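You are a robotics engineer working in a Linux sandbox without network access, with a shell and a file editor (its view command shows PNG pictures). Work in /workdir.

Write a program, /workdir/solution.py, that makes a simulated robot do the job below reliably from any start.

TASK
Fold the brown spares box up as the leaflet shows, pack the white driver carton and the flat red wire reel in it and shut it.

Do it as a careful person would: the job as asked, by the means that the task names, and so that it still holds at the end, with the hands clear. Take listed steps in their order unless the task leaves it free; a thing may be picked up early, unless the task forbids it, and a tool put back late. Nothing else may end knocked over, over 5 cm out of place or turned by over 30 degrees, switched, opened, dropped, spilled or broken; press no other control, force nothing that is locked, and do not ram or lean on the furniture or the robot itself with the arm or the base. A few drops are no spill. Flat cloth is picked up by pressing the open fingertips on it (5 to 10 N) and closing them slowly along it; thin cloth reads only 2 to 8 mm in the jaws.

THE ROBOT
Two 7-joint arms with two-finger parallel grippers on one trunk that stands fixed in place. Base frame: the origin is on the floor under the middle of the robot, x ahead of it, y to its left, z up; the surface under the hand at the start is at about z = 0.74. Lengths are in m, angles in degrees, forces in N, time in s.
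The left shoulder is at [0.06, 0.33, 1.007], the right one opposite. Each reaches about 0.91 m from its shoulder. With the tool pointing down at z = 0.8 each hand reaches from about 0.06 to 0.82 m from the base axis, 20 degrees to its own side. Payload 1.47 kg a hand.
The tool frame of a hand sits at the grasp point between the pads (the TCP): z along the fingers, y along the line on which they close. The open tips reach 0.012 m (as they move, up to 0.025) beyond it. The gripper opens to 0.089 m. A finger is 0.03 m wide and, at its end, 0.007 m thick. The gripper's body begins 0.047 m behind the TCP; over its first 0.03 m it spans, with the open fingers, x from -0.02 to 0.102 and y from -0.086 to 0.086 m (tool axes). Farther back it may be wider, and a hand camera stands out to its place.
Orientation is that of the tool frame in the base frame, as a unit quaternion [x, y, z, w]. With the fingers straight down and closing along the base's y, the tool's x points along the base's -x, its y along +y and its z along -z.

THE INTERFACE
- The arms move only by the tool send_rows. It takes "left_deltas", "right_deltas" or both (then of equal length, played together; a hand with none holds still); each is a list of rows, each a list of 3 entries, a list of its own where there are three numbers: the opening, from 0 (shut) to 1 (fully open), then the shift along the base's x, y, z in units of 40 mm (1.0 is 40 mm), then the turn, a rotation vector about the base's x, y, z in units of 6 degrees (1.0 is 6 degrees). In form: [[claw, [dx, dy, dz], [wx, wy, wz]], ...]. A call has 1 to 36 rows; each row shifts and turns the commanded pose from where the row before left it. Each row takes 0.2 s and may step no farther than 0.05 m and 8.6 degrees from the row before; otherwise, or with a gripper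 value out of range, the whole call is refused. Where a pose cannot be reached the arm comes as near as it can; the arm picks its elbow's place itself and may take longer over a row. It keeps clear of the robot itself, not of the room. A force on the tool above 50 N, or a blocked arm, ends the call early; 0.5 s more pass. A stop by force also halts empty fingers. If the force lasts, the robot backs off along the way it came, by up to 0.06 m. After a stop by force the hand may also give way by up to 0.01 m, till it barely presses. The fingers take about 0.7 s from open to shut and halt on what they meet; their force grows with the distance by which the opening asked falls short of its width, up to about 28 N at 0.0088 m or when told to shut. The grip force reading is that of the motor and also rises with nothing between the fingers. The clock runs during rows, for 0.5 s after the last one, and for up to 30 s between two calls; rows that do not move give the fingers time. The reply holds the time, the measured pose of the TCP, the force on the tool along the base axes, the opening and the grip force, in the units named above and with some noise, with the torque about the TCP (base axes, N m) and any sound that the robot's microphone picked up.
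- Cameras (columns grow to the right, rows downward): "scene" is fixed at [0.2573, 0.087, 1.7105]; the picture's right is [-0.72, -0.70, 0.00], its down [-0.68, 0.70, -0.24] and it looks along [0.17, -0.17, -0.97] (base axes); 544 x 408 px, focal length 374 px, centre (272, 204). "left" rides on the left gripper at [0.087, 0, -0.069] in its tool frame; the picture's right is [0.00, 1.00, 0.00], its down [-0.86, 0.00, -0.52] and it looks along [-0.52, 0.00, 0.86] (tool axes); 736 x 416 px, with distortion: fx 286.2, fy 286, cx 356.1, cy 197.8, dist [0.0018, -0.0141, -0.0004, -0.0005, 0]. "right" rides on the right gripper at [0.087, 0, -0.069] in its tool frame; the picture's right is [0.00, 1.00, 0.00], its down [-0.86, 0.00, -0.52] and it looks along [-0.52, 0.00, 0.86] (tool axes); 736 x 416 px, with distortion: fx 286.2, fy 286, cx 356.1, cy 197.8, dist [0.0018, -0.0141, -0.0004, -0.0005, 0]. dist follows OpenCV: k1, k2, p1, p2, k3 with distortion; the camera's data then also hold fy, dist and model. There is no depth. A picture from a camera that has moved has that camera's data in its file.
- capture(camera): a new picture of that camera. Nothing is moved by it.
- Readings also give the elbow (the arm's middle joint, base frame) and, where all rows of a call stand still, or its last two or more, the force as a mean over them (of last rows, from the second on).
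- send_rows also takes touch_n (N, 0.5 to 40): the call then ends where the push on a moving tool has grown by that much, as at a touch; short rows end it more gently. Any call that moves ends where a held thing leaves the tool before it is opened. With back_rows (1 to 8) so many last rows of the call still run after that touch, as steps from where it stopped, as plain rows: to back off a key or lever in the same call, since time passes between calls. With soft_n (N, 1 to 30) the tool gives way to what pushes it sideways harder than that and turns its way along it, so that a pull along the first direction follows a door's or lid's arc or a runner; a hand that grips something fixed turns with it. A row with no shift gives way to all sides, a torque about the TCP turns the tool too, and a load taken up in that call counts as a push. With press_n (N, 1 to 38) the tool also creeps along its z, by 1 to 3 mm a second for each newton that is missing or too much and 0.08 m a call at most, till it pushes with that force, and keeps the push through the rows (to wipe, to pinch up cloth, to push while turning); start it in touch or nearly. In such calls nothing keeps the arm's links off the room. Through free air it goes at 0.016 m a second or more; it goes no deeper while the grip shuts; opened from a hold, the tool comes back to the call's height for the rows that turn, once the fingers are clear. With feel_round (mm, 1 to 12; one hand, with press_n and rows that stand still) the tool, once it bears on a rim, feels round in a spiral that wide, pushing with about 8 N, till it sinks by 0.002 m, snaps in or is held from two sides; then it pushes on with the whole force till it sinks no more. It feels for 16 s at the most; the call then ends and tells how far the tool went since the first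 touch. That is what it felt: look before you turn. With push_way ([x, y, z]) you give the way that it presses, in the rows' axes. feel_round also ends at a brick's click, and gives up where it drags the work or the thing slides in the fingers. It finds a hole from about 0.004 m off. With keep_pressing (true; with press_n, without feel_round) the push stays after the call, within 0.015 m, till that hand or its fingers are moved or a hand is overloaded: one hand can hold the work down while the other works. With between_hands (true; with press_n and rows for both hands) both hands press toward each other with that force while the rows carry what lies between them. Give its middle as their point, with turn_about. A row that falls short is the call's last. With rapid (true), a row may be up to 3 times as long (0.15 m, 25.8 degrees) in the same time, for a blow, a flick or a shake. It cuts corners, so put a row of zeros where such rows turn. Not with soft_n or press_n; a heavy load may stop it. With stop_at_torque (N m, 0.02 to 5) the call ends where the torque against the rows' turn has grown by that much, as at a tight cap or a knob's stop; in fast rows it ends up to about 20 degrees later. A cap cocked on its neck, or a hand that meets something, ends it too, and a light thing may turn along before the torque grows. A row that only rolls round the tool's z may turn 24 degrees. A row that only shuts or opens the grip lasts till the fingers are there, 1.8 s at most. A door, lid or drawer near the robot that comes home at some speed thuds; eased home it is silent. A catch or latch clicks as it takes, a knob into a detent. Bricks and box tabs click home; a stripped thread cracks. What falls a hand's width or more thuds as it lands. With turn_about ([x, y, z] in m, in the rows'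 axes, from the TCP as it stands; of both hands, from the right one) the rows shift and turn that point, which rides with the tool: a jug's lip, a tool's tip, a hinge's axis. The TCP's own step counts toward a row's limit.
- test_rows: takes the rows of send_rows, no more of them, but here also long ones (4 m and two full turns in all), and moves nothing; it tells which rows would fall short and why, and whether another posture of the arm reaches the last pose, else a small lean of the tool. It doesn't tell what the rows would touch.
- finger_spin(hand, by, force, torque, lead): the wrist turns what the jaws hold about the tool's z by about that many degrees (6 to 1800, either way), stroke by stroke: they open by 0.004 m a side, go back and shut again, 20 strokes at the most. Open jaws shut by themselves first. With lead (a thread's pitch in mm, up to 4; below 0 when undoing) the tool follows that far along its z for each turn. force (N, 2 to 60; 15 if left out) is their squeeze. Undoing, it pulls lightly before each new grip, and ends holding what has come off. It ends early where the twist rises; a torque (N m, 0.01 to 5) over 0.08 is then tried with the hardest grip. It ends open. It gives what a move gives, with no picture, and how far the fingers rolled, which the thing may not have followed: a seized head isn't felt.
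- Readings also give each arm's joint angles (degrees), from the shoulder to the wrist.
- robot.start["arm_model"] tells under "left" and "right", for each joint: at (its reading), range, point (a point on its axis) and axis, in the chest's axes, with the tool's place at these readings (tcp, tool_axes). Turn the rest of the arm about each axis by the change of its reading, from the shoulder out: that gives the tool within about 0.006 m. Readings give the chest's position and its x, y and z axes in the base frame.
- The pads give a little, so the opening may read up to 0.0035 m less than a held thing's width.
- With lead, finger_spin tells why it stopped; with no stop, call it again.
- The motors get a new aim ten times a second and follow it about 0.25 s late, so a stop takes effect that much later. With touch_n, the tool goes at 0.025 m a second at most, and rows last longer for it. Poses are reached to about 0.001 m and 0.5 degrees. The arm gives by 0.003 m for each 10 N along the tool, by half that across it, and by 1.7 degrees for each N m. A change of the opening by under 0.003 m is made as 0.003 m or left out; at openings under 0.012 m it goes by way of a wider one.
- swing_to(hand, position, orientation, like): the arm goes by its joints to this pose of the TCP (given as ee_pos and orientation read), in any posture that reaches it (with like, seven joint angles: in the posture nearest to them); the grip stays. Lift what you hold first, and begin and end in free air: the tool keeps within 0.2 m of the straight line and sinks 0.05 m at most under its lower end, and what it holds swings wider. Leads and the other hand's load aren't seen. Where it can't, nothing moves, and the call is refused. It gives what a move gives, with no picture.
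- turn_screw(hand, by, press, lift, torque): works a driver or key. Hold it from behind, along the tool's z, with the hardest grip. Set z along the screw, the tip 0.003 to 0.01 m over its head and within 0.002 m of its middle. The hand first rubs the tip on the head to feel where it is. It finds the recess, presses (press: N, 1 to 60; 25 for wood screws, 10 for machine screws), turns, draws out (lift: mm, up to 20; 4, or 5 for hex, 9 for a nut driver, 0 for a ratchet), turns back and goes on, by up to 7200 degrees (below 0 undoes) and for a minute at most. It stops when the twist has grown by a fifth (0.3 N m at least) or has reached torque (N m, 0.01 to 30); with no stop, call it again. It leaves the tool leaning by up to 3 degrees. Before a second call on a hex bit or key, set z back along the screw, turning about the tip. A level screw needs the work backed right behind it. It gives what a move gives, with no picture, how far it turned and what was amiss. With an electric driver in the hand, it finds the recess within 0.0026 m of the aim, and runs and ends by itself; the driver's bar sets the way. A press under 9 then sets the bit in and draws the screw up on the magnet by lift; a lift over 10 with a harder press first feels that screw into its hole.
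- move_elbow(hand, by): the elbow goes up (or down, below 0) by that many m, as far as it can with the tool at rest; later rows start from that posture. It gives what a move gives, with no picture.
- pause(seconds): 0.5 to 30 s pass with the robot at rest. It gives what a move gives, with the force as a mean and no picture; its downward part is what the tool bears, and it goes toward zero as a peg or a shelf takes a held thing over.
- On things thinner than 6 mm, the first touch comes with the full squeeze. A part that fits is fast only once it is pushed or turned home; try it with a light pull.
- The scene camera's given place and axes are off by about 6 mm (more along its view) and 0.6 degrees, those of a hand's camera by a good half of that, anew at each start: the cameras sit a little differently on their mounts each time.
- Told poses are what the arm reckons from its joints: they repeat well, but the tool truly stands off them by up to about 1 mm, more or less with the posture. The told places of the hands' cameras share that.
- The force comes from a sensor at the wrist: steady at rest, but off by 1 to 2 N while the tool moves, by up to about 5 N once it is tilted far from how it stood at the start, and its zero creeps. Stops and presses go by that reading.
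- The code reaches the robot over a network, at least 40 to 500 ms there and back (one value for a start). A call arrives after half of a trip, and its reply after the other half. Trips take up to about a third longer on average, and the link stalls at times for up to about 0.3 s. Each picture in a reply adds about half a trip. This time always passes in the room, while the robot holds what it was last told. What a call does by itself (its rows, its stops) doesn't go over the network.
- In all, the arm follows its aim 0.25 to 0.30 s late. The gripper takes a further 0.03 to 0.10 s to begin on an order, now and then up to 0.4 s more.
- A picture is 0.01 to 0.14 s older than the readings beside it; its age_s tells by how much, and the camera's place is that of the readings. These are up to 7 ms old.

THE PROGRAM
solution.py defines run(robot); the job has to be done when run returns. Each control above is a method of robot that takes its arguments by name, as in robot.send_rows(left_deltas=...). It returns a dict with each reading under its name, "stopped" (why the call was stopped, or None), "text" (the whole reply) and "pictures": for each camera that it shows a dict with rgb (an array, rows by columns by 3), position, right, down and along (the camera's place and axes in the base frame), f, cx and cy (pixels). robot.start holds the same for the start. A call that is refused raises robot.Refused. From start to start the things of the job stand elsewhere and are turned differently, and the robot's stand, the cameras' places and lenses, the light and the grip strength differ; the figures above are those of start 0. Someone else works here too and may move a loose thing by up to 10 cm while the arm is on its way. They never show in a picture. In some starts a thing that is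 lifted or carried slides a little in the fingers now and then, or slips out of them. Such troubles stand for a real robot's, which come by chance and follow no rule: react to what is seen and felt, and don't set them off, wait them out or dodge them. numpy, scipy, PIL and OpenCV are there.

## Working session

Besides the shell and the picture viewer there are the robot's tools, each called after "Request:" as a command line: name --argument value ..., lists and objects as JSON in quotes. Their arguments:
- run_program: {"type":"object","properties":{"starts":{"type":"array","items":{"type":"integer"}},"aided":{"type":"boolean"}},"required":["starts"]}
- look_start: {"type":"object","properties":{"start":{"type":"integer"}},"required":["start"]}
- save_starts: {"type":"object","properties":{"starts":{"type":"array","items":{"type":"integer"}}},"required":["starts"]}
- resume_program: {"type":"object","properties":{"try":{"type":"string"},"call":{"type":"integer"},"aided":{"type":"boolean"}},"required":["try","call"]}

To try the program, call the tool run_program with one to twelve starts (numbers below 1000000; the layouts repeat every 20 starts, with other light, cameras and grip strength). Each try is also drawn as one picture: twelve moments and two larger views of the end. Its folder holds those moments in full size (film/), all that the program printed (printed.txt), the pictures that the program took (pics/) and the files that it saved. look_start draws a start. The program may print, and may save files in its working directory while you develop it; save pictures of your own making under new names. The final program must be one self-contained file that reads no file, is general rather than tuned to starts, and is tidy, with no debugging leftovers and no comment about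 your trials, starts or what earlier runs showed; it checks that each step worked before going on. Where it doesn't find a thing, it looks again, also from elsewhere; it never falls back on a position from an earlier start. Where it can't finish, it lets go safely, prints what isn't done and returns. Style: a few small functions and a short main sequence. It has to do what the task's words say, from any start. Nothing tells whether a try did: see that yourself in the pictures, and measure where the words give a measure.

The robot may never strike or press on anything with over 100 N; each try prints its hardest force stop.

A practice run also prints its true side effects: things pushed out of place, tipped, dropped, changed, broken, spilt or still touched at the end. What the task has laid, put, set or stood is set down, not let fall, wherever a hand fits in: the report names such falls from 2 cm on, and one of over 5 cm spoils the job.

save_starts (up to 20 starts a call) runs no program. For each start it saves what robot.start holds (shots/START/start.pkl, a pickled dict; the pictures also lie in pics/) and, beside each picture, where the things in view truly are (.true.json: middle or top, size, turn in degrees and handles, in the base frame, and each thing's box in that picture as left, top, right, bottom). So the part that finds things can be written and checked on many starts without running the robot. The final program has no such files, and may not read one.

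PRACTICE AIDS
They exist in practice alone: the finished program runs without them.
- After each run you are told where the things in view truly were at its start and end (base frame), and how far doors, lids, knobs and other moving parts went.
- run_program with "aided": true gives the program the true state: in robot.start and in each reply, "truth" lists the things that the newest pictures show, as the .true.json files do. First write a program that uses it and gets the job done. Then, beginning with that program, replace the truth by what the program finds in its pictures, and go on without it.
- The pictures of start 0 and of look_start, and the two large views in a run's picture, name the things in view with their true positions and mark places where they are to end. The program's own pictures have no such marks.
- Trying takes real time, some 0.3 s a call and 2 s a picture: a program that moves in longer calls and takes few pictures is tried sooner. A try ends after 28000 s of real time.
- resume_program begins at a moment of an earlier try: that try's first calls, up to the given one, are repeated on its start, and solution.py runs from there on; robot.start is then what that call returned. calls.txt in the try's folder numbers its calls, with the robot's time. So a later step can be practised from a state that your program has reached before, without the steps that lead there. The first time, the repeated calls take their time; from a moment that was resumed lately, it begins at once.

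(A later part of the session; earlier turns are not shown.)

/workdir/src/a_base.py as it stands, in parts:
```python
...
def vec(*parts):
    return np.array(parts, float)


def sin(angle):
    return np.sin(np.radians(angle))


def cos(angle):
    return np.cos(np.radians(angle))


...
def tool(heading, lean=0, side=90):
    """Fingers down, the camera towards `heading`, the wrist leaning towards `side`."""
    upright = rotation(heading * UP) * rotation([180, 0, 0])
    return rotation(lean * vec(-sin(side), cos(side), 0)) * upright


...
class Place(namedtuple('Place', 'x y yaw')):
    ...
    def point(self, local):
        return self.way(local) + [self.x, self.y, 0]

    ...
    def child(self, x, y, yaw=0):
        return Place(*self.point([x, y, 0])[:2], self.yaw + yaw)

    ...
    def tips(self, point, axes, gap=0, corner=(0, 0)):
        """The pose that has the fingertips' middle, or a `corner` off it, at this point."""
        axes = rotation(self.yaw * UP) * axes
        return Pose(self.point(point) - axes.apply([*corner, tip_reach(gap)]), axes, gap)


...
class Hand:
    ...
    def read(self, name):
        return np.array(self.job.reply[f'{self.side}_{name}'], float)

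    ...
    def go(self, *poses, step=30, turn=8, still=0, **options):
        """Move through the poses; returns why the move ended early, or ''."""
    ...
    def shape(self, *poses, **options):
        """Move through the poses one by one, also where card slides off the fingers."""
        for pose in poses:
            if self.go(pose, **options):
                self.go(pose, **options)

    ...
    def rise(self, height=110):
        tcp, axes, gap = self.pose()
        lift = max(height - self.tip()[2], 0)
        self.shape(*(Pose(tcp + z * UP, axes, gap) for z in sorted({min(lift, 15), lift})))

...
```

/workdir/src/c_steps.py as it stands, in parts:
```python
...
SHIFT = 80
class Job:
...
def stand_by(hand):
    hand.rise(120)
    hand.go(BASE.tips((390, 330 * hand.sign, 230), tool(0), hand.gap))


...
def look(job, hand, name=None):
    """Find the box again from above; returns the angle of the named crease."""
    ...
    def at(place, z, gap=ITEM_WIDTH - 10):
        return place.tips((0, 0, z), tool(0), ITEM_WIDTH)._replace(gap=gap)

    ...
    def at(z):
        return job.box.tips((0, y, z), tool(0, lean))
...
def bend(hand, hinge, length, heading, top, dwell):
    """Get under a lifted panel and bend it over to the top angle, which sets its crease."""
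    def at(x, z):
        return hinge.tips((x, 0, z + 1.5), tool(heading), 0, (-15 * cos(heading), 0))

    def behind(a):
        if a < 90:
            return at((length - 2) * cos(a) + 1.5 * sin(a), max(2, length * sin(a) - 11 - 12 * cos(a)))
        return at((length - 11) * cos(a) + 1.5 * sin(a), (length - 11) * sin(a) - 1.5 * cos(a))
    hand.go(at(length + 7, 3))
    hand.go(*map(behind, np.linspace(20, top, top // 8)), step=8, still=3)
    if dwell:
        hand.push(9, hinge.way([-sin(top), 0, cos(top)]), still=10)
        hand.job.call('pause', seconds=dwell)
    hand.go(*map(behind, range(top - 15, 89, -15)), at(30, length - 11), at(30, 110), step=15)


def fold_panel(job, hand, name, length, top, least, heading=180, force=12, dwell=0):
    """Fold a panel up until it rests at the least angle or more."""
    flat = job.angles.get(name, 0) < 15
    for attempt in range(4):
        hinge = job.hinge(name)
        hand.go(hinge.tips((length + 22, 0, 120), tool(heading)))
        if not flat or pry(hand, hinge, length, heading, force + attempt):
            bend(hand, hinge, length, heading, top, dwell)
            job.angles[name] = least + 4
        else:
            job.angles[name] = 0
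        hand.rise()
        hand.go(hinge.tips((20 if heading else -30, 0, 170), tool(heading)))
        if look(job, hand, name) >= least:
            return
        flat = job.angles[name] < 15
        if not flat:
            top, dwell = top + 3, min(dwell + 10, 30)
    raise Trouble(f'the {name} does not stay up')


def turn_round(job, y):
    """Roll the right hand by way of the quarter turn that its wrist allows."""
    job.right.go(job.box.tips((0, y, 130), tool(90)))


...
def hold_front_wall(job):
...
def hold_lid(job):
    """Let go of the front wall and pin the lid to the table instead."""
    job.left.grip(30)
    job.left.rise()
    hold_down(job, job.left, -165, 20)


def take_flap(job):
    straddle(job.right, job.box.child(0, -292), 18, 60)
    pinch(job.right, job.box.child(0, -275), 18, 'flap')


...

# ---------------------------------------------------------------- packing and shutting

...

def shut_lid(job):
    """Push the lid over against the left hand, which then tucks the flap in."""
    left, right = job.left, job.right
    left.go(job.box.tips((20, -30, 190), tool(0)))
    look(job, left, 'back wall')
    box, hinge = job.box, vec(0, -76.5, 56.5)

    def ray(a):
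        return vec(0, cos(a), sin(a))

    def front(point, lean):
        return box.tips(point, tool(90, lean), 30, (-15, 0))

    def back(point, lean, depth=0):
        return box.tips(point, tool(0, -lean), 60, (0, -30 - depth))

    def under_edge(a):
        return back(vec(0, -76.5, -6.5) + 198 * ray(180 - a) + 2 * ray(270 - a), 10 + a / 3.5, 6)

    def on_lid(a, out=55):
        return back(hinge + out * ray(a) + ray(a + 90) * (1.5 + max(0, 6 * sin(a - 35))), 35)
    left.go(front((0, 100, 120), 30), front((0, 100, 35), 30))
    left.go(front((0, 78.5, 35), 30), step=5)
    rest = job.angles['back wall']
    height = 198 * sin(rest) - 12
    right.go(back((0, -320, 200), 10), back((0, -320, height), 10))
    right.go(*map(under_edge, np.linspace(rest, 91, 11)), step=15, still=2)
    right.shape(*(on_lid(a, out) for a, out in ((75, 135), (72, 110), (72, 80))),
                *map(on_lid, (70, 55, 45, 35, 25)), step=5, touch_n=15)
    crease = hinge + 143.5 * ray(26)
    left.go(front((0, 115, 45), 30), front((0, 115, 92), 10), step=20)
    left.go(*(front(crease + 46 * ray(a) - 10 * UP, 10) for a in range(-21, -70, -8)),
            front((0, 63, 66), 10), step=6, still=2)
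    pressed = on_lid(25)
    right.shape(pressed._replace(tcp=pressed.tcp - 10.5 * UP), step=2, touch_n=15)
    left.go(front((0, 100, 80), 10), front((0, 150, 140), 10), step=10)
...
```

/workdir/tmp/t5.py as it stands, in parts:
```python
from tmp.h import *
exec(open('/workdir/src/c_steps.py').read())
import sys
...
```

View /workdir/tmp/m.png

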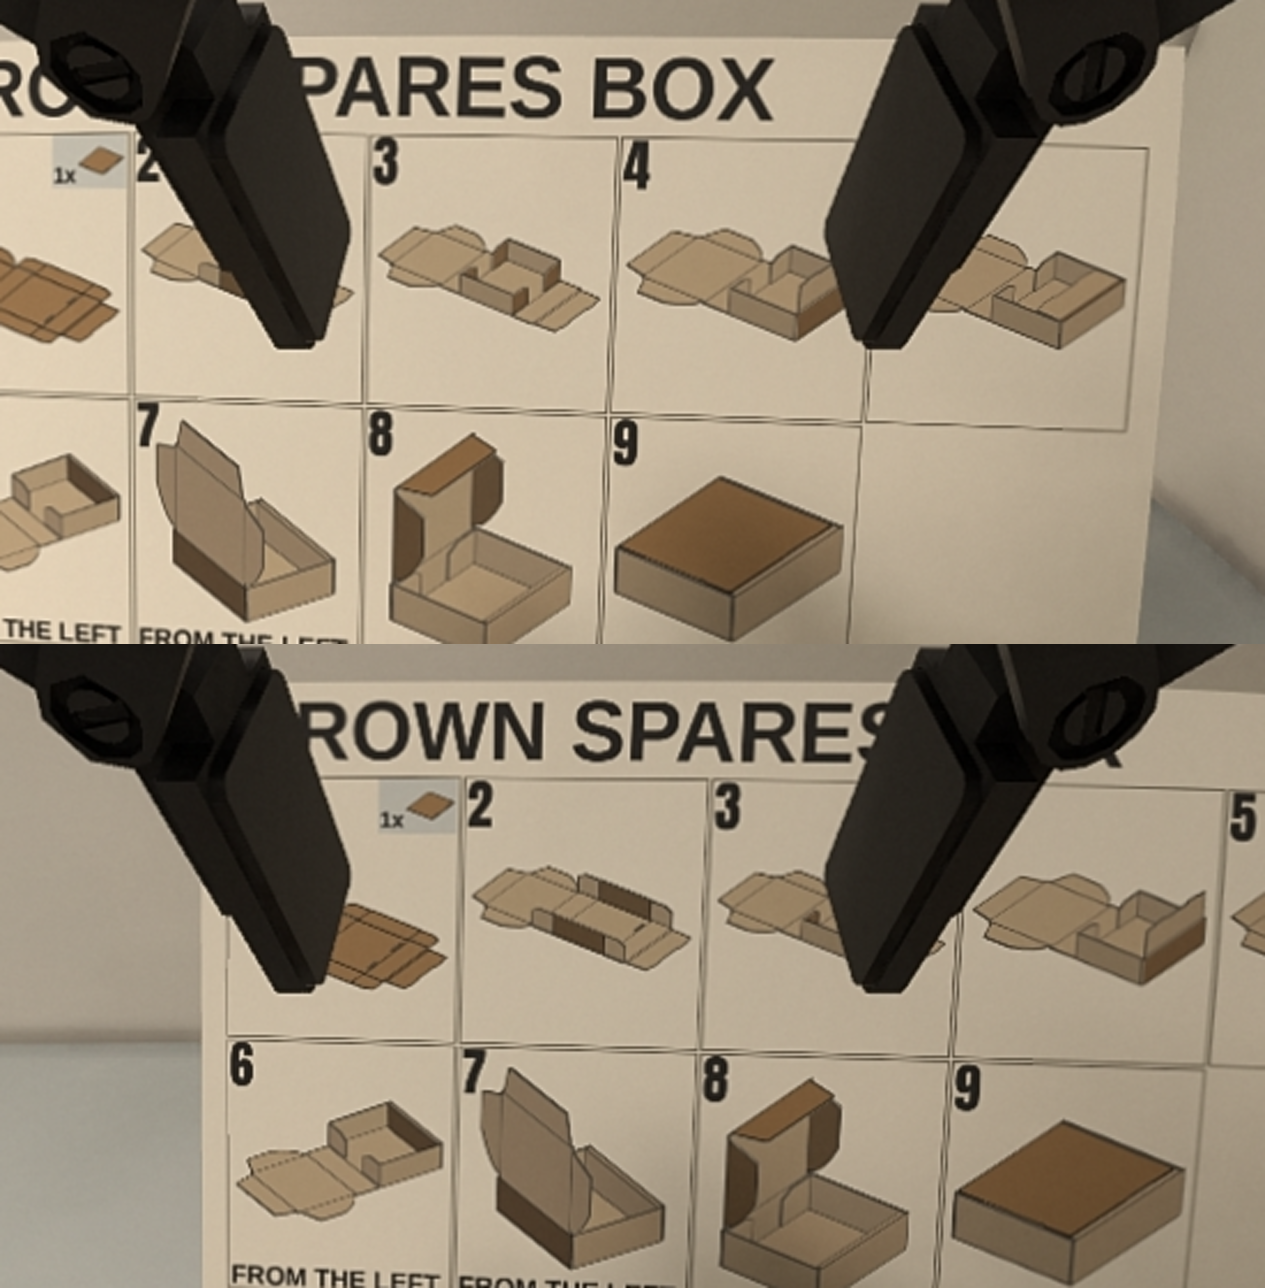

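```bash
cd /workdir && python3 - <<'E'
s=open('src/c_steps.py').read()
old=s[s.index('def take_flap('):s.index('# ---------------------------------------------------------------- packing and shutting')]
new='''def ray(angle):
    return vec(0, cos(angle), sin(angle))


def behind_lid(job, point, gap=0, depth=7):
    """The right hand leaning back, with the tip of the finger nearer the box at this point."""
    return job.box.tips(point, tool(0, -35), gap, (0, -gap / 2 - depth))


def raise_lid(job, radius, top):
    """Get under the lid at this radius from the back wall's crease and push it up; returns the way."""
    way = [behind_lid(job, point) for point in ((0, -345, 150), (0, -345, 13))]
    way += [behind_lid(job, vec(0, -76.5, 1.5) + radius * ray(180 - a)) for a in np.linspace(3, top, 16)]
    job.right.go(*way[:2])
    job.right.go(*way[2:], step=12, still=5)
    return way


def fold_back_wall(job):
    """Slide the box along to give the lid room, lift the flap's edge, and push the back wall up."""
    job.right.rise()
    job.right.go(job.box.tips((0, -250, 150), tool(0)))
    hold_front_wall(job)
    job.box = job.goal.child(0, SHIFT)
    job.left.go(job.box.tips((0, 73, 17), tool(0), 10)._replace(gap=0), step=10, turn=3)
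    hold_lid(job)
    fold_panel(job, job.right, 'flap', 46, 60, 18, heading=0)
    hold_front_wall(job)
    way = raise_lid(job, 226, 96)
    job.right.go(*way[::-1], step=20)


def fold_wings(job):
    hold_lid(job)
    job.right.go(job.hinge('flap').tips((-30, 0, 170), tool(0)))
    look(job, job.right, 'flap')
    fold_panel(job, job.right, 'flap', 46, 120, 50, heading=0)
    job.right.go(job.box.tips((-150, -270, 120), tool(0)))
    fold_panel(job, job.right, 'near wing', 47.5, 166, 82)
    turn_round(job, -310)
    fold_panel(job, job.right, 'far wing', 47.5, 166, 82)
    turn_round(job, -310)


def lift_lid(job):
    stand_by(job.right)
    job.angles['back wall'] = 15
    job.left.rise()
    job.left.go(job.box.tips((20, -30, 190), tool(0)))
    look(job, job.left, 'back wall')


'''
s=s.replace(old,new)
old=s[s.index('def shut_lid('):s.index("    right.shape(*(on_lid(a, out)")]
new='''def shut_lid(job):
    """Push the lid over against the left hand, which then tucks the flap in."""
    left, right = job.left, job.right
    left.go(job.box.tips((20, -30, 190), tool(0)))
    look(job, left, 'back wall')
    box, hinge = job.box, vec(0, -76.5, 56.5)

    def front(point, lean):
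        return box.tips(point, tool(90, lean), 30, (-15, 0))

    def on_lid(a, out=55):
        return behind_lid(job, hinge + out * ray(a) + ray(a + 90) * (1.5 + max(0, 6 * sin(a - 35))), 60, 0)
    left.go(front((0, 100, 120), 30), front((0, 100, 35), 30))
    left.go(front((0, 78.5, 35), 30), step=5)
    raise_lid(job, 185, 90)
'''
s=s.replace(old,new)
s=s.replace("""        if not flat:
            top, dwell = top + 3, min(dwell + 10, 30)
""","""        top += 0 if flat else 4
""")
s=s.replace("""    hand.go(*map(behind, range(top - 15, 89, -15)), at(30, length - 11), at(30, 110), step=15)
""","""    out = 30 if top > 90 else length + 7
    hand.go(*map(behind, range(top - 15, 89, -15)), at(out, length - 11), at(out, 110), step=15)
""")
open('src/c_steps.py','w').write(s)
E
./bd 046 5
```

```text
046_start5 call 307
```

Request:
resume_program --try "046_start5" --call 307 --aided true

```text
start 5: the program ran to its end; ended at 840 s after 150 calls; force stops 1, the hardest at 53 N; side effects: spares reel was dropped, not set down; flat red wire reel was let fall 5 cm into its place; picture: runs/049_start5/film.png
truly, at the start (base frame, m): brown spares box middle [0.4, -0.166, 0.741], turned -177.0 degrees; white driver carton middle [0.301, 0.095, 0.748], turned 130.0 degrees; brown spares box inside top [0.4, -0.168, 0.743], turned -177.0 degrees; flat red wire reel middle [0.426, 0.161, 0.748], turned -89.0 degrees; brown spares box back wall middle [0.406, -0.27, 0.741], turned to -0.0 degrees (shut 90.0, open 0.0); brown spares box inner wall middle [0.391, -0.001, 0.741], turned to -0.0 degrees (shut 90.0, open 0.0); blue workshop t-shirt middle [0.578, 0.358, 0.784], its own corners (two of the hem, then the upper outer ends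) [[0.672, 0.366, 0.744], [0.568, 0.339, 0.742], [0.658, 0.487, 0.752], [0.647, 0.298, 0.741]], the middle of its top edge [0.467, 0.39, 0.744], 12% lying open; brown spares box right back ear middle [0.287, -0.275, 0.741], turned to 0.0 degrees (shut 90.0, open 0.0); brown spares box left back ear middle [0.525, -0.262, 0.741], turned to 0.0 degrees (shut 90.0, open 0.0); brown spares box right side middle [0.281, -0.172, 0.741], turned to -0.0 degrees (shut 90.0, open 0.0); brown spares box left side middle [0.519, -0.159, 0.741], turned to -0.0 degrees (shut 90.0, open 0.0); brown spares box wall top middle [0.393, -0.031, 0.741], turned to -0.0 degrees (shut 90.0, open 0.0); brown spares box lid middle [0.412, -0.369, 0.741], turned to 0.0 degrees (shut 90.0, open 0.0); brown spares box front wall middle [0.395, -0.062, 0.741], turned to -0.0 degrees (shut 90.0, open 0.0); brown spares box right lid wing middle [0.304, -0.378, 0.741], turned to 0.0 degrees (shut 90.0, open 0.0); brown spares box left lid wing middle [0.52, -0.366, 0.741], turned to 0.0 degrees (shut 90.0, open 0.0)
truly, at the end (base frame, m): brown spares box middle [0.411, -0.047, 0.741], turned -165.0 degrees; white driver carton middle [0.342, 0.076, 0.748], turned -178.0 degrees; brown spares box inside top [0.411, -0.048, 0.743], turned -165.0 degrees; flat red wire reel middle [0.429, 0.073, 0.748], turned -77.0 degrees; brown spares box wall top middle [0.391, 0.024, 0.797], turned to 88.4 degrees (shut 90.0, open 0.0); brown spares box lid flap middle [0.477, -0.289, 0.858], turned to 62.0 degrees (shut 90.0, open 0.0); brown spares box left front ear middle [0.452, 0.041, 0.769], turned to 89.6 degrees (shut 90.0, open 0.0); brown spares box front wall middle [0.39, 0.027, 0.769], turned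 to 89.5 degrees (shut 90.0, open 0.0); brown spares box inner wall middle [0.392, 0.02, 0.77], turned to 90.8 degrees (shut 90.0, open 0.0); brown spares box right lid wing middle [0.373, -0.245, 0.821], turned to 85.7 degrees (shut 90.0, open 0.0); brown spares box right front ear middle [0.331, 0.007, 0.769], turned to 89.6 degrees (shut 90.0, open 0.0); brown spares box left side middle [0.499, -0.023, 0.769], turned to 89.2 degrees (shut 90.0, open 0.0); brown spares box lid middle [0.461, -0.228, 0.801], turned to -1.0 degrees (shut 90.0, open 0.0); brown spares box right side middle [0.322, -0.071, 0.769], turned to 89.2 degrees (shut 90.0, open 0.0); brown spares box left back ear middle [0.491, -0.103, 0.769], turned to 85.1 degrees (shut 90.0, open 0.0); brown spares box left lid wing middle [0.544, -0.198, 0.821], turned to 85.8 degrees (shut 90.0, open 0.0)
truly, parts that move: brown spares box back wall turns from 90 (shut) to 0 (open) degrees: -0 at the start, -0.1 to 81.7 on the way, 28.7 at the end; brown spares box inner wall turns from 90 (shut) to 0 (open) degrees: -0 at the start, -0 to 91.7 on the way, 90.8 at the end; brown spares box right back ear turns from 90 (shut) to 0 (open) degrees: 0 at the start, 0 to 89 on the way, 84.6 at the end; brown spares box left back ear turns from 90 (shut) to 0 (open) degrees: 0 at the start, 0 to 89 on the way, 85.1 at the end; brown spares box right side turns from 90 (shut) to 0 (open) degrees: -0 at the start, -0 to 89.2 on the way, 89.2 at the end; brown spares box left side turns from 90 (shut) to 0 (open) degrees: -0 at the start, -0 to 89.2 on the way, 89.2 at the end; brown spares box wall top turns from 90 (shut) to 0 (open) degrees: -0 at the start, -0 to 89.1 on the way, 88.4 at the end; brown spares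 box lid turns from 90 (shut) to 0 (open) degrees: 0 at the start, -1 to 13.4 on the way, -1 at the end
```

```bash
cd /workdir && ./lp l . 260 | grep -v ' \(feel\|straddle\|hold_down\|carry\|sight\|grip\|pry\|hold_front_wall\) [lr] ' | sed 's/fw=90 iw=9[0-9.]* //; s/ fs=89//; s/ ns=89 wt=8[0-9.]*//'
```

```text
== runs/049_start5
#STEP 5 fold_back_wall 307
310 fold_back_wall r [ 0.1 -249.7 149. ] F[0.1 0. 0.1] g0.0
317 fold_back_wall l [ 0.5 72.9 17.7] F[ 1. -1.2 2.9] g9.7
325 push l [ 2.6 -168.1 2.9] F[-8.2 9.7 36. ] g0.0
326 fold_panel r [ 0.1 -342.6 119. ] F[-0.4 -0.1 0.2] g0.0
332 push r [ 0.4 -338.9 0.1] F[ 0.9 -14.4 1.4] g0.0
333 push r [ -0. -324. 35.6] F[-0.4 -8. 3.6] g0.0
* pry True
335 bend r [ 0.2 -341.6 5.3] F[-0.2 0.1 0.3] g0.0
336 bend r [ 0.9 -313.6 24.5] F[ 0.7 -3.3 -0.1] g0.0
337 bend r [ -0.4 -342.7 111.6] F[-0.2 0.1 0. ] g0.0
339 fold_panel r [ 0.1 -245.1 169.8] F[0. 0. 0.] g0.0
342 shot TRUE fl=31 box(377,89,0.0)
* fit_box (379.1,91.2,-0.1) 715 ns=89
* fit_angle flap 24.0
* fit_box (378.8,90.9,-0.1) 749 ns=89
349 raise_lid r [ -0.1 -350. 8.2] F[-0.1 -0.2 0.3] g0.0
350 raise_lid r [ -0.2 -162.6 209.1] F[ 0.1 -1.3 0.2] g0.0
351 raise_lid r [ -0.6 -59.2 222.5] F[-0.1 -0.6 0.8] g0.0
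352 fold_back_wall r [ 0.9 -351.1 48.2] F[-0.3 0.6 0.4] g0.0
353 fold_back_wall r [ 0.6 -351.2 146.4] F[ 0.3 -0.2 -0.2] g0.0
#STEP 6 fold_wings 353
361 push l [ -0.1 -165.8 3. ] F[-10.6 12. 35.6] g0.0
362 fold_wings r [ 0.1 -244.8 169.8] F[ 0.2 -0.2 0.4] g0.0
365 shot TRUE bw=28 fl=31 box(377,80,0.0, tilt 28)
* fit_box (378.1,90.6,-0.4) 600 ns=73 fs=82
* fit_angle flap 25.5
* fit_box (379.0,90.2,-0.6) 653 ns=68 fs=73
366 fold_panel r [ -0.8 -343.5 120.7] F[-0. 0.4 0.1] g0.0
367 bend r [ 0.3 -343.4 3.6] F[ 0.1 -0.2 0.2] g0.0
368 bend r [ 0.5 -273.7 33.4] F[-0.3 -3.2 0.1] g0.0
369 bend r [ -0.3 -319.5 111.6] F[-0. 0.1 0. ] g0.0
371 fold_panel r [ 0.1 -245.1 169.1] F[-0.2 0.2 -0.1] g0.0
374 shot TRUE bw=28 fl=62 box(378,80,0.0, tilt 28)
* fit_box (381.5,93.3,-1.1) 443 ns=66 fs=69
* fit_angle flap 55.5
* fit_box (379.5,92.1,-0.6) 501 ns=65 fs=66
375 fold_wings r [-149.7 -270.7 120.5] F[ 0.2 0.1 -0.2] g0.0
376 fold_panel r [-156.8 -209.8 119.6] F[-0. 0.2 -0.1] g0.0
382 push r [-147.5 -211.1 0.3] F[-11.4 -2.6 3.4] g0.0
383 push r [-130.6 -211.4 35.8] F[-7.6 -4. 2.9] g0.0
* pry True
385 bend r [-155.3 -209. 6.4] F[0.2 0.2 0. ] g0.0
386 bend r [ -65.6 -210.1 13. ] F[-0.4 -0.4 3.1] g0.0
387 bend r [-130.9 -210.3 111.4] F[ 0. -0.1 -0.1] g0.0
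389 fold_panel r [-106.9 -210.3 170.1] F[-0.1 -0.1 0.1] g0.0
392 shot TRUE bw=28 fl=62 nw=86 box(381,78,0.0, tilt 28)
* fit_box (384.5,89.8,-1.0) 298 ns=72 fs=66
* fit_angle near wing 85.5
* fit_box (385.3,89.7,-1.2) 307 ns=72 fs=66
393 turn_round r [ 0. -309.8 130.4] F[-0. 0.1 0. ] g0.0
394 fold_panel r [ 156.9 -211. 118.9] F[-0.1 -0.4 0.4] g0.0
400 push r [ 148.1 -210.8 3.1] F[11.9 0.8 -0.5] g0.0
401 push r [ 127.7 -211.1 39.8] F[ 7.1 -1.2 4.4] g0.0
* pry True
403 bend r [ 152.5 -210. 1.7] F[-0.2 0.2 0.1] g0.0
404 bend r [ 67.3 -209.7 13.4] F[2.2 0.7 2.2] g0.0
405 bend r [ 132.1 -209.9 111.7] F[-0.4 -0.1 -0.3] g0.0
407 fold_panel r [ 106.8 -209.4 169.6] F[-0. 0.4 -0.3] g0.0
410 shot TRUE bw=28 fw=86 fl=62 nw=86 box(382,77,0.0, tilt 28)
* fit_box (380.6,89.0,0.3) 304 ns=72 fs=72
* fit_angle far wing 85.5
* fit_box (380.6,89.0,0.3) 308 ns=72 fs=71
411 turn_round r [ 0.6 -310.5 130.3] F[-0.1 -0.1 0. ] g0.0
#STEP 7 lift_lid 411
416 lift_lid l [ 19.9 -28.9 189.4] F[ 0.2 -0.1 0. ] g0.0
419 shot TRUE bw=28 fw=86 fl=62 box(381,78,0.0, tilt 28)
* fit_box (382.3,77.2,-0.2) 649 ns=69 fs=73
* fit_angle back wall 13.5
* fit_box (377.4,76.5,1.5) 481 ns=73 fs=78
#STEP 8 pack 419
423 shot TRUE fw=86 fl=62 nw=86 box(381,78,0.0, tilt 28) carton(321,317,0.0) e reel(322,432,91.0)
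* sight carton (320.5,317.8,0.0)
438 shot TRUE bw=29 fl=62 nw=86 box(404,-39,16.0) carton(342,76,2.0) e reel(322,432,91.0)
* sight carton (341.6,76.5,1.4)
442 shot TRUE bw=29 fw=90 fw=86 fl=62 nw=86 box(404,-39,16.0) carton(342,76,2.0) e reel(322,432,91.0)
* sight reel (320.0,434.0,0.0)
Stopped: the left arm ran into something. Not done: pack the carton and the reel, shut the lid.
```

```bash
cd /workdir && ls && wc -l src/* && cat src/a_base.py
```

```text
__pycache__
bd
dev
ex
film
fitk.py
geo.py
kin.py
last
lg
lp
mk
mont
pics
rect.py
runs
shots
solution.py
src
start0
tmp
  203 src/a_base.py
  262 src/b_see.py
  523 src/c_steps.py
   70 src/dbg.py
 1058 total
"""Fold the spares box, pack the driver carton and the wire reel in it, and shut it.

Lengths are in mm, angles in degrees, forces in N; heights count from the table.
In the box's own frame the origin is the middle of its floor, x runs from the near side
to the far side and y from the lid to the front wall.
"""
from collections import namedtuple

import cv2
import numpy as np
from scipy.ndimage import map_coordinates
from scipy.optimize import minimize
from scipy.spatial.transform import Rotation

TABLE_Z = 740
OPEN = 88.7
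UP = np.array([0, 0, 1.0])

Pose = namedtuple('Pose', 'tcp axes gap')


class Trouble(Exception):
    """A step did not work."""


# ---------------------------------------------------------------- geometry

def vec(*parts):
    return np.array(parts, float)


def sin(angle):
    return np.sin(np.radians(angle))


def cos(angle):
    return np.cos(np.radians(angle))


def wrap(angle, period=360):
    return (angle + period / 2) % period - period / 2


def rotation(vector):
    return Rotation.from_rotvec(vector, degrees=True)


def tool(heading, lean=0, side=90):
    """Fingers down, the camera towards `heading`, the wrist leaning towards `side`."""
    upright = rotation(heading * UP) * rotation([180, 0, 0])
    return rotation(lean * vec(-sin(side), cos(side), 0)) * upright


def tip_reach(gap):
    """How far the fingertips stand out beyond the TCP."""
    return np.sqrt(55 ** 2 - (gap / 2 - 9) ** 2) - 30


class Place(namedtuple('Place', 'x y yaw')):
    """A frame on the table."""

    def way(self, direction):
        return rotation(self.yaw * UP).apply(direction)

    def point(self, local):
        return self.way(local) + [self.x, self.y, 0]

    def local(self, point):
        return rotation(-self.yaw * UP).apply(point - vec(self.x, self.y, 0))

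    def child(self, x, y, yaw=0):
        return Place(*self.point([x, y, 0])[:2], self.yaw + yaw)

    def distance(self, other):
        return np.hypot(self.x - other.x, self.y - other.y)

    def tips(self, point, axes, gap=0, corner=(0, 0)):
        """The pose that has the fingertips' middle, or a `corner` off it, at this point."""
        axes = rotation(self.yaw * UP) * axes
        return Pose(self.point(point) - axes.apply([*corner, tip_reach(gap)]), axes, gap)


BASE = Place(0, 0, 0)


# ---------------------------------------------------------------- hands

class Hand:
    def __init__(self, job, side):
        self.job, self.side = job, side
        self.sign = 1 if side == 'left' else -1
        self.gap = min(self.opening(), OPEN)
        self.mount = np.zeros(6)
        self.commanded = None

    def read(self, name):
        return np.array(self.job.reply[f'{self.side}_{name}'], float)

    def opening(self):
        return 1000 * float(self.read('opening'))

    def pose(self):
        tcp = 1000 * self.read('ee_pos') - TABLE_Z * UP
        return Pose(tcp, Rotation.from_quat(self.read('orientation')), self.gap)

    def tip(self, corner=(0, 0)):
        tcp, axes, _ = self.pose()
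        return tcp + axes.apply([*corner, tip_reach(self.opening())])

    def loaded(self):
        return np.linalg.norm(self.read('ft_force')) > 2

    def aim(self, shift=(0, 0, 0), gap=None):
        """The commanded pose, from which the arm gives way under load, plus a shift."""
        tcp, axes, _ = self.commanded or self.pose()
        if self.loaded() and not self.commanded:
            tcp = tcp - axes.apply(axes.inv().apply(self.read('ft_force')) * [0.15, 0.15, 0.33])
        return Pose(tcp + shift, axes, self.gap if gap is None else gap)

    def path(self, poses, step, turn):
        path = [self.aim()]
        for goal in poses:
            start = path[-1]
            shift = goal.tcp - start.tcp
            swing = (goal.axes * start.axes.inv()).as_rotvec(degrees=True)
            count = 1 + int(max(np.linalg.norm(shift) / step, np.linalg.norm(swing) / turn))
            path += [Pose(start.tcp + k * shift, rotation(k * swing) * start.axes,
                          start.gap + k * (goal.gap - start.gap))
                     for k in np.arange(1, count + 1) / count]
        return path

    def send(self, path, options):
        rows = [[float(np.clip(b.gap / OPEN, 0, 1)), ((b.tcp - a.tcp) / 40).tolist(),
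                 ((b.axes * a.axes.inv()).as_rotvec(degrees=True) / 6).tolist()]
                for a, b in zip(path, path[1:])]
        was_loaded = self.loaded()
        reply = self.job.call('send_rows', **{self.side + '_deltas': rows}, **options)
        stop, self.gap = reply['stopped'] or '', path[-1].gap
        known = not stop and 'press_n' not in options
        self.commanded = path[-1] if known and (was_loaded or self.loaded()) else None
        if 'blocked' in stop or 'limit' in stop and 'touch_n' not in options:
            raise Trouble(f'the {self.side} arm ran into something')
        if not stop and 'out of reach' in reply['text']:
            if np.linalg.norm(self.pose().tcp - path[-1].tcp) > 12:
                raise Trouble(f'the {self.side} arm cannot reach its place')
        return stop

    def go(self, *poses, step=30, turn=8, still=0, **options):
        """Move through the poses; returns why the move ended early, or ''."""
        path = self.path(poses, step, turn)
        path += path[-1:] * still
        for first in range(0, len(path) - 1, 36):
            stop = self.send(path[first:first + 37], options)
            if stop:
                return stop
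        return ''

    def shape(self, *poses, **options):
        """Move through the poses one by one, also where card slides off the fingers."""
        for pose in poses:
            if self.go(pose, **options):
                self.go(pose, **options)

    def feel(self, pose, force=4, step=1.2):
        """Creep to the pose; true if something is touched on the way."""
        return 'force' in self.go(pose, step=step, touch_n=force)

    def lower(self, pose):
        """Creep to a pose that should be free."""
        if self.feel(pose, 10, step=3):
            raise Trouble(f'the {self.side} hand met something on its way down')

    def push(self, force, way, *poses, **options):
        self.go(*poses or [self.aim()], press_n=force, push_way=list(map(float, way)), **options)

    def grip(self, gap):
        self.go(self.aim(gap=gap), still=4)
        return self.opening()

    def rise(self, height=110):
        tcp, axes, gap = self.pose()
        lift = max(height - self.tip()[2], 0)
        self.shape(*(Pose(tcp + z * UP, axes, gap) for z in sorted({min(lift, 15), lift})))

    def swing(self, pose):
        """Go by the joints, into the posture with the elbow up."""
        wrist = pose.tcp - 250 * pose.axes.apply(UP)
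        ahead, inward = wrist[0] - 60, 330 - self.sign * wrist[1]
        bearing, reach = np.degrees(np.arctan2(inward, ahead)), np.hypot(ahead, inward)
        x, y, _ = pose.axes.apply([1, 0, 0])
        like = [bearing, np.interp(reach, [200, 700], [-45, 60]), 0,
                np.interp(reach, [200, 700], [165, 40]), 0, 70,
                wrap(bearing + self.sign * np.degrees(np.arctan2(y, x)))]
        self.commanded = None
        self.job.call('swing_to', hand=self.side, like=list(map(float, like)),
                      position=((pose.tcp + TABLE_Z * UP) / 1000).tolist(),
                      orientation=pose.axes.as_quat().tolist())

    def shot(self):
        self.go(self.aim())
        return Shot(self.job.call('capture', camera=self.side)['pictures'][self.side], self.mount)
```

```bash
cd /workdir && cat src/b_see.py
```

```text
# ---------------------------------------------------------------- the blank

def strip(half, y0, y1):
    return [(-half, y0), (half, y0), (half, y1), (-half, y1)]


def blank_panels():
    """Each panel's parent, hinge on the flat blank (heading outward) and outline."""
    tabs = [(x * s, y) for s in (1, -1)
            for x, y in ((88.5, 190.5), (69, 190.5), (66, 193.5), (35, 193.5), (32, 190.5))[::s]]
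    panels = {
        'floor': (None, BASE, strip(91.5, -76.5, 76.5)),
        'front wall': ('floor', Place(0, 76.5, 90), strip(93, 76.5, 131.5)),
        'wall top': ('front wall', Place(0, 131.5, 90), strip(88.5, 131.5, 138.2)),
        'inner wall': ('wall top', Place(0, 138.2, 90), [(-88.5, 138.2), (88.5, 138.2), *tabs]),
        'back wall': ('floor', Place(0, -76.5, -90), strip(93, -76.5, -131.5)),
        'lid': ('back wall', Place(0, -131.5, -90), strip(87, -131.5, -275)),
        'flap': ('lid', Place(0, -275, -90), [(-82, -275), (82, -275), (70, -321), (-70, -321)])}
    side = vec((91.5, -73), (146.5, -73), (146.5, 73), (91.5, 73))
    ear = vec((94.5, 73), (144.5, 73), (144.5, 113), (134.5, 132.7), (94.5, 132.7))
    wing = vec((87, -138.5), (97, -140), (106, -146.5), (118, -159.5), (126, -171.5),
               (134.5, -190), (134.5, -250), (87, -268))
    for name, s, heading in (('near', -1, 180), ('far', 1, 0)):
        panels[f'{name} side'] = ('floor', Place(91.5 * s, 20, heading), side * (s, 1))
        panels[f'{name} wing'] = ('lid', Place(87 * s, -210, heading), wing * (s, 1))
        for end, t in (('front', 1), ('back', -1)):
            panels[f'{name} {end} ear'] = (f'{name} side', Place(0, 73 * t, 90 * t), ear * (s, t))
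    return panels


PANELS = blank_panels()


def outlines(place, angles):
    """Points all round each panel of a box at this place, with its creases at these angles."""
    rings = []
    for name, (_, _, corners) in PANELS.items():
        closed = vec(*corners, corners[0])
        along = np.linspace(0, len(corners), 121)
        ring = np.c_[(*(np.interp(along, range(len(closed)), c) for c in closed.T), 0 * along)]
        while name:
            parent, hinge, _ = PANELS[name]
            if name in angles:
                pivot = hinge.point([0, 0, 0])
                ring = rotation(hinge.way([0, -angles[name], 0])).apply(ring - pivot) + pivot
            name = parent
        rings.append(ring + 2 * UP)
    return place.point(np.vstack(rings)).reshape(len(rings), -1, 3)


# ---------------------------------------------------------------- seeing

MAP_CORNER = vec(100, -750)
MAP_SIZE = (750, 1450)
CARD_TINT = 0.48


def blur(image, sigma):
    return cv2.GaussianBlur(image, (0, 0), sigma)


def cells(points):
    """Column and row of table points in a map."""
    return np.round(points[..., :2] - MAP_CORNER).astype(np.int32)


class Shot:
    """A hand camera's picture, with its colours taken relative to the table's."""

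    def __init__(self, picture, mount):
        self.picture, self.mount, self.slopes = picture, mount, {}
        logs = np.log(blur(np.float32(picture['rgb']), 0.7) + 4)
        self.light = logs[..., 1]
        red, yellow = logs[..., 0] - self.light, self.light - logs[..., 2]
        lit = self.light > 4.2
        counts = [np.mean(abs((red + yellow)[lit] - t) < 0.05) for t in np.arange(-0.5, 1, 0.02)]
        pairs = np.multiply(counts[:50], np.add(counts[24:74], 0.01))
        table = lit & (abs(red + yellow + 0.5 - 0.02 * np.argmax(pairs)) < 0.05)
        self.red, self.yellow = red - np.median(red[table]), yellow - np.median(yellow[table])
        self.card = np.clip((self.red + self.yellow) / CARD_TINT * 1.5 - 0.25, 0, 1)
        self.card *= (abs(self.red - 0.7 * self.yellow) < 0.25) & (self.light > 3.5)

    def pixels(self, points):
        camera = self.picture
        axes = rotation(self.mount[3:]).as_matrix() @ [camera[k] for k in ('right', 'down', 'along')]
        seen = (points + TABLE_Z * UP - 1000 * np.array(camera['position'])) @ axes.T + self.mount[:3]
        x, y = (np.clip(seen[..., k] / np.maximum(seen[..., 2], 1), -1.7, 1.7) for k in (0, 1))
        k1, k2, p1, p2, k3 = camera.get('dist', np.zeros(5))
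        r = x * x + y * y
        gain = 1 + r * (k1 + r * (k2 + r * k3))
        x, y = (x * gain + 2 * p1 * x * y + p2 * (r + 2 * x * x),
                y * gain + 2 * p2 * x * y + p1 * (r + 2 * y * y))
        return (camera['f'] * x + camera['cx'] - 0.5,
                camera.get('fy', camera['f']) * y + camera['cy'] - 0.5)

    def maps(self, height, *layers):
        """Layers of the picture laid out on the level at this height, one cell to a mm."""
        x, y = np.meshgrid(*(np.arange(n) + c for n, c in zip(MAP_SIZE, MAP_CORNER)))
        columns, rows = np.float32(self.pixels(np.stack([x, y, 0 * x + height], -1)))
        return [cv2.remap(np.float32(layer), columns, rows, cv2.INTER_LINEAR) for layer in layers]

    def segments(self, rings):
        """The outlines in the picture: their pieces' middles and outward normals."""
        x, y = self.pixels(rings)
        dx, dy = np.diff(x), np.diff(y)
        x, y = x[:, :-1] + dx / 2, y[:, :-1] + dy / 2
        sense = np.sign((x * dy - y * dx).sum(1, keepdims=True))
        return np.array([y, x]), sense * np.array([-dx, dy])

    def rim(self, rings):
        """Which pieces of the outlines have no other panel just outside them."""
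        covered = np.zeros(self.card.shape, np.uint8)
        for ring in np.stack(self.pixels(rings), -1):
            cv2.fillPoly(covered, [np.int32(16 * ring)], 1, shift=4)
        middles, normals = self.segments(rings)
        outside = middles + 2.5 * normals / (np.hypot(*normals) + 1e-9)
        return map_coordinates(covered, outside, order=0) == 0

    def match(self, rings, rim, sigma=1.5):
        """How many pixels of the rim lie on a border between card and background."""
        if sigma not in self.slopes:
            self.slopes[sigma] = np.gradient(blur(self.card, sigma) * sigma * -2.5)
        middles, normals = (part[:, rim] for part in self.segments(rings))
        return sum(map_coordinates(slope, middles, order=1, output=float) @ normal
                   for slope, normal in zip(self.slopes[sigma], normals))


def climb(score, count):
    """The nearest top of a score, from zero, first on blurred and then on sharp pictures."""
    best = np.zeros(count)
    for sigma in (8, 3, 1.5):
        best = minimize(lambda x: -score(x, sigma) / 100, best, method='L-BFGS-B',
                        bounds=[(x - 3 * sigma, x + 3 * sigma) for x in best],
                        options={'eps': 0.02, 'ftol': 1e-5}).x
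    return best


def fit_box(shots, guess, angles):
    """The box's place and its sides' lean, found from a guess, and how well they match."""
    sides = [name for name in ('near side', 'far side') if angles.get(name)]
    rims = [shot.rim(outlines(guess, angles)) for shot in shots]

    def moved(x):
        leans = {name: angles[name] + lean for name, lean in zip(sides, x[3:])}
        return guess.child(x[0], x[1], x[2] / 3), {**angles, **leans}

    def score(x, sigma=1.5):
        rings = outlines(*moved(x))
        return sum(shot.match(rings, rim, sigma) for shot, rim in zip(shots, rims)) - 0.05 * x[3:] @ x[3:]
    best = climb(score, 3 + len(sides))
    return *moved(best), score(best)


def fit_angle(shot, place, angles, name):
    """A crease's angle; where the picture does not tell, the expected one."""
    def score(angle):
        rings = outlines(place, {**angles, name: angle})
        return shot.match(rings, shot.rim(rings)) - 0.15 * abs(angle - angles[name])
    return max(np.arange(-6, 125, 1.5), key=score)


def fit_mount(shots, place):
    """Correct a camera's seat on the hand so that its views of the flat blank agree."""
    mount, rims = shots[0].mount, [shot.rim(outlines(place, {})) for shot in shots]

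    def score(x, sigma):
        mount[:] = x[3:] * [1, 1, 2, 0.1, 0.1, 0.1]
        rings = outlines(place.child(x[0], x[1], x[2] / 3), {})
        return sum(shot.match(rings, rim, sigma) for shot, rim in zip(shots, rims)) - 0.3 * x[3:] @ x[3:]
    best = climb(score, 9)
    score(best, 1.5)
    return place.child(best[0], best[1], best[2] / 3)


def footprint(place, margin=0):
    """A map of what the flat blank covers."""
    mask = np.zeros(MAP_SIZE[::-1], np.uint8)
    for ring in cells(outlines(place, {})):
        cv2.fillPoly(mask, [ring], 1)
        cv2.polylines(mask, [ring], True, 1, 2 * margin + 1)
    return mask


def disc(place, radius):
    """A map of the table within this radius of a place."""
    rows, columns = np.ogrid[:MAP_SIZE[1], :MAP_SIZE[0]]
    column, row = cells(vec(*place))
    return np.hypot(columns - column, rows - row) < radius


def find_blank(shots):
    """The flat blank's place, searched over the whole table, or None."""
    card = np.max([shot.maps(3, shot.card)[0] for shot in shots], 0)
    card = np.pad(blur(card, 2)[::5, ::5], 68) - np.float32(0.5)
    found = []
    for yaw in range(-180, 180, 5):
        shape = np.zeros((137, 137), np.float32)
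        for ring in outlines(Place(340, 340, yaw), {}):
            cv2.fillPoly(shape, [np.int32(ring[:, :2] / 5 + 0.5)], 1)
        _, top, _, cell = cv2.minMaxLoc(cv2.matchTemplate(card, shape, cv2.TM_CCORR))
        found.append((2 * top / shape.sum(), Place(*MAP_CORNER + 5 * vec(*cell), yaw)))
    share, place = max(found)
    return fit_box(shots, place, {})[0] if share > 0.5 else None


def patches(mask, least, most):
    """Outlines of the mask's patches with an area in this range, largest first."""
    mask = cv2.morphologyEx(np.uint8(mask), cv2.MORPH_CLOSE, np.ones((3, 3)))
    found = cv2.findContours(mask, cv2.RETR_EXTERNAL, cv2.CHAIN_APPROX_NONE)[0]
    found = [c for c in found if least < cv2.contourArea(cv2.convexHull(c)) < most]
    return sorted(found, key=cv2.contourArea, reverse=True)


def find_reel(shot):
    """The reel's place, by the red disc on its top, or None."""
    red, = shot.maps(17, np.where(shot.light > 2.5, shot.red - shot.yellow, 0))
    for patch in patches(red > 0.55, 1100, 3200):
        disc = cv2.fillPoly(np.zeros(red.shape, np.uint8), [patch], 1)
        _, radius, _, cell = cv2.minMaxLoc(cv2.distanceTransform(disc, cv2.DIST_L2, 0))
        if 18 < radius < 28:
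            return Place(*MAP_CORNER + cell, 0)
    return None


def find_carton(shot):
    """The carton's place, by the green stripe along one long edge of its top, or None."""
    green, light = shot.maps(17, np.where(shot.light > 3.5, -shot.red, 0), shot.light)
    for patch in patches(green > 0.2, 800, 1900):
        cell, (length, width), yaw = cv2.minAreaRect(patch)
        if width > length:
            length, width, yaw = width, length, yaw + 90
        if 70 < length < 90 and 10 < width < 22:
            stripe = Place(*MAP_CORNER + cell, wrap(yaw, 180))
            beside = [cells(stripe.point([(x, s * y, 0) for x in range(-36, 37, 2) for y in (11, 14)]))
                      for s in (1, -1)]
            one, other = (np.median(map_coordinates(light, c.T[::-1], order=0)) for c in beside)
            return stripe.child(0, 18.3 if one > other else -18.3)
    return None


def clutter(shots):
    """A map of where no picture shows bare table."""
    bare = []
    for shot in shots:
        rough = np.hypot(*np.gradient(blur(shot.light, 1))) > 0.025
        plain = ~rough & (np.hypot(blur(shot.red, 2), blur(shot.yellow, 2)) < 0.15) & (shot.light > 4)
        bare.append(cv2.erode(shot.maps(0, plain)[0], np.ones((9, 9))))
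    return np.max(bare, 0) < 0.5


def best_spot(blocked, shape, room, wish, region):
    """Where in the region the shape's points have this much room, nearest to the wish."""
    free = cv2.distanceTransform(np.uint8(~blocked), cv2.DIST_L2, 5)

    def merit(place):
        column, row = cells(shape + place[:2]).T
        least = map_coordinates(free, [row, column], order=0).min()
        return min(least, room) - 0.05 * place.distance(wish)
    (x0, x1), (y0, y1) = region
    return max((Place(x, y, 0) for x in np.arange(x0, x1, 4) for y in np.arange(y0, y1, 4)), key=merit)
```

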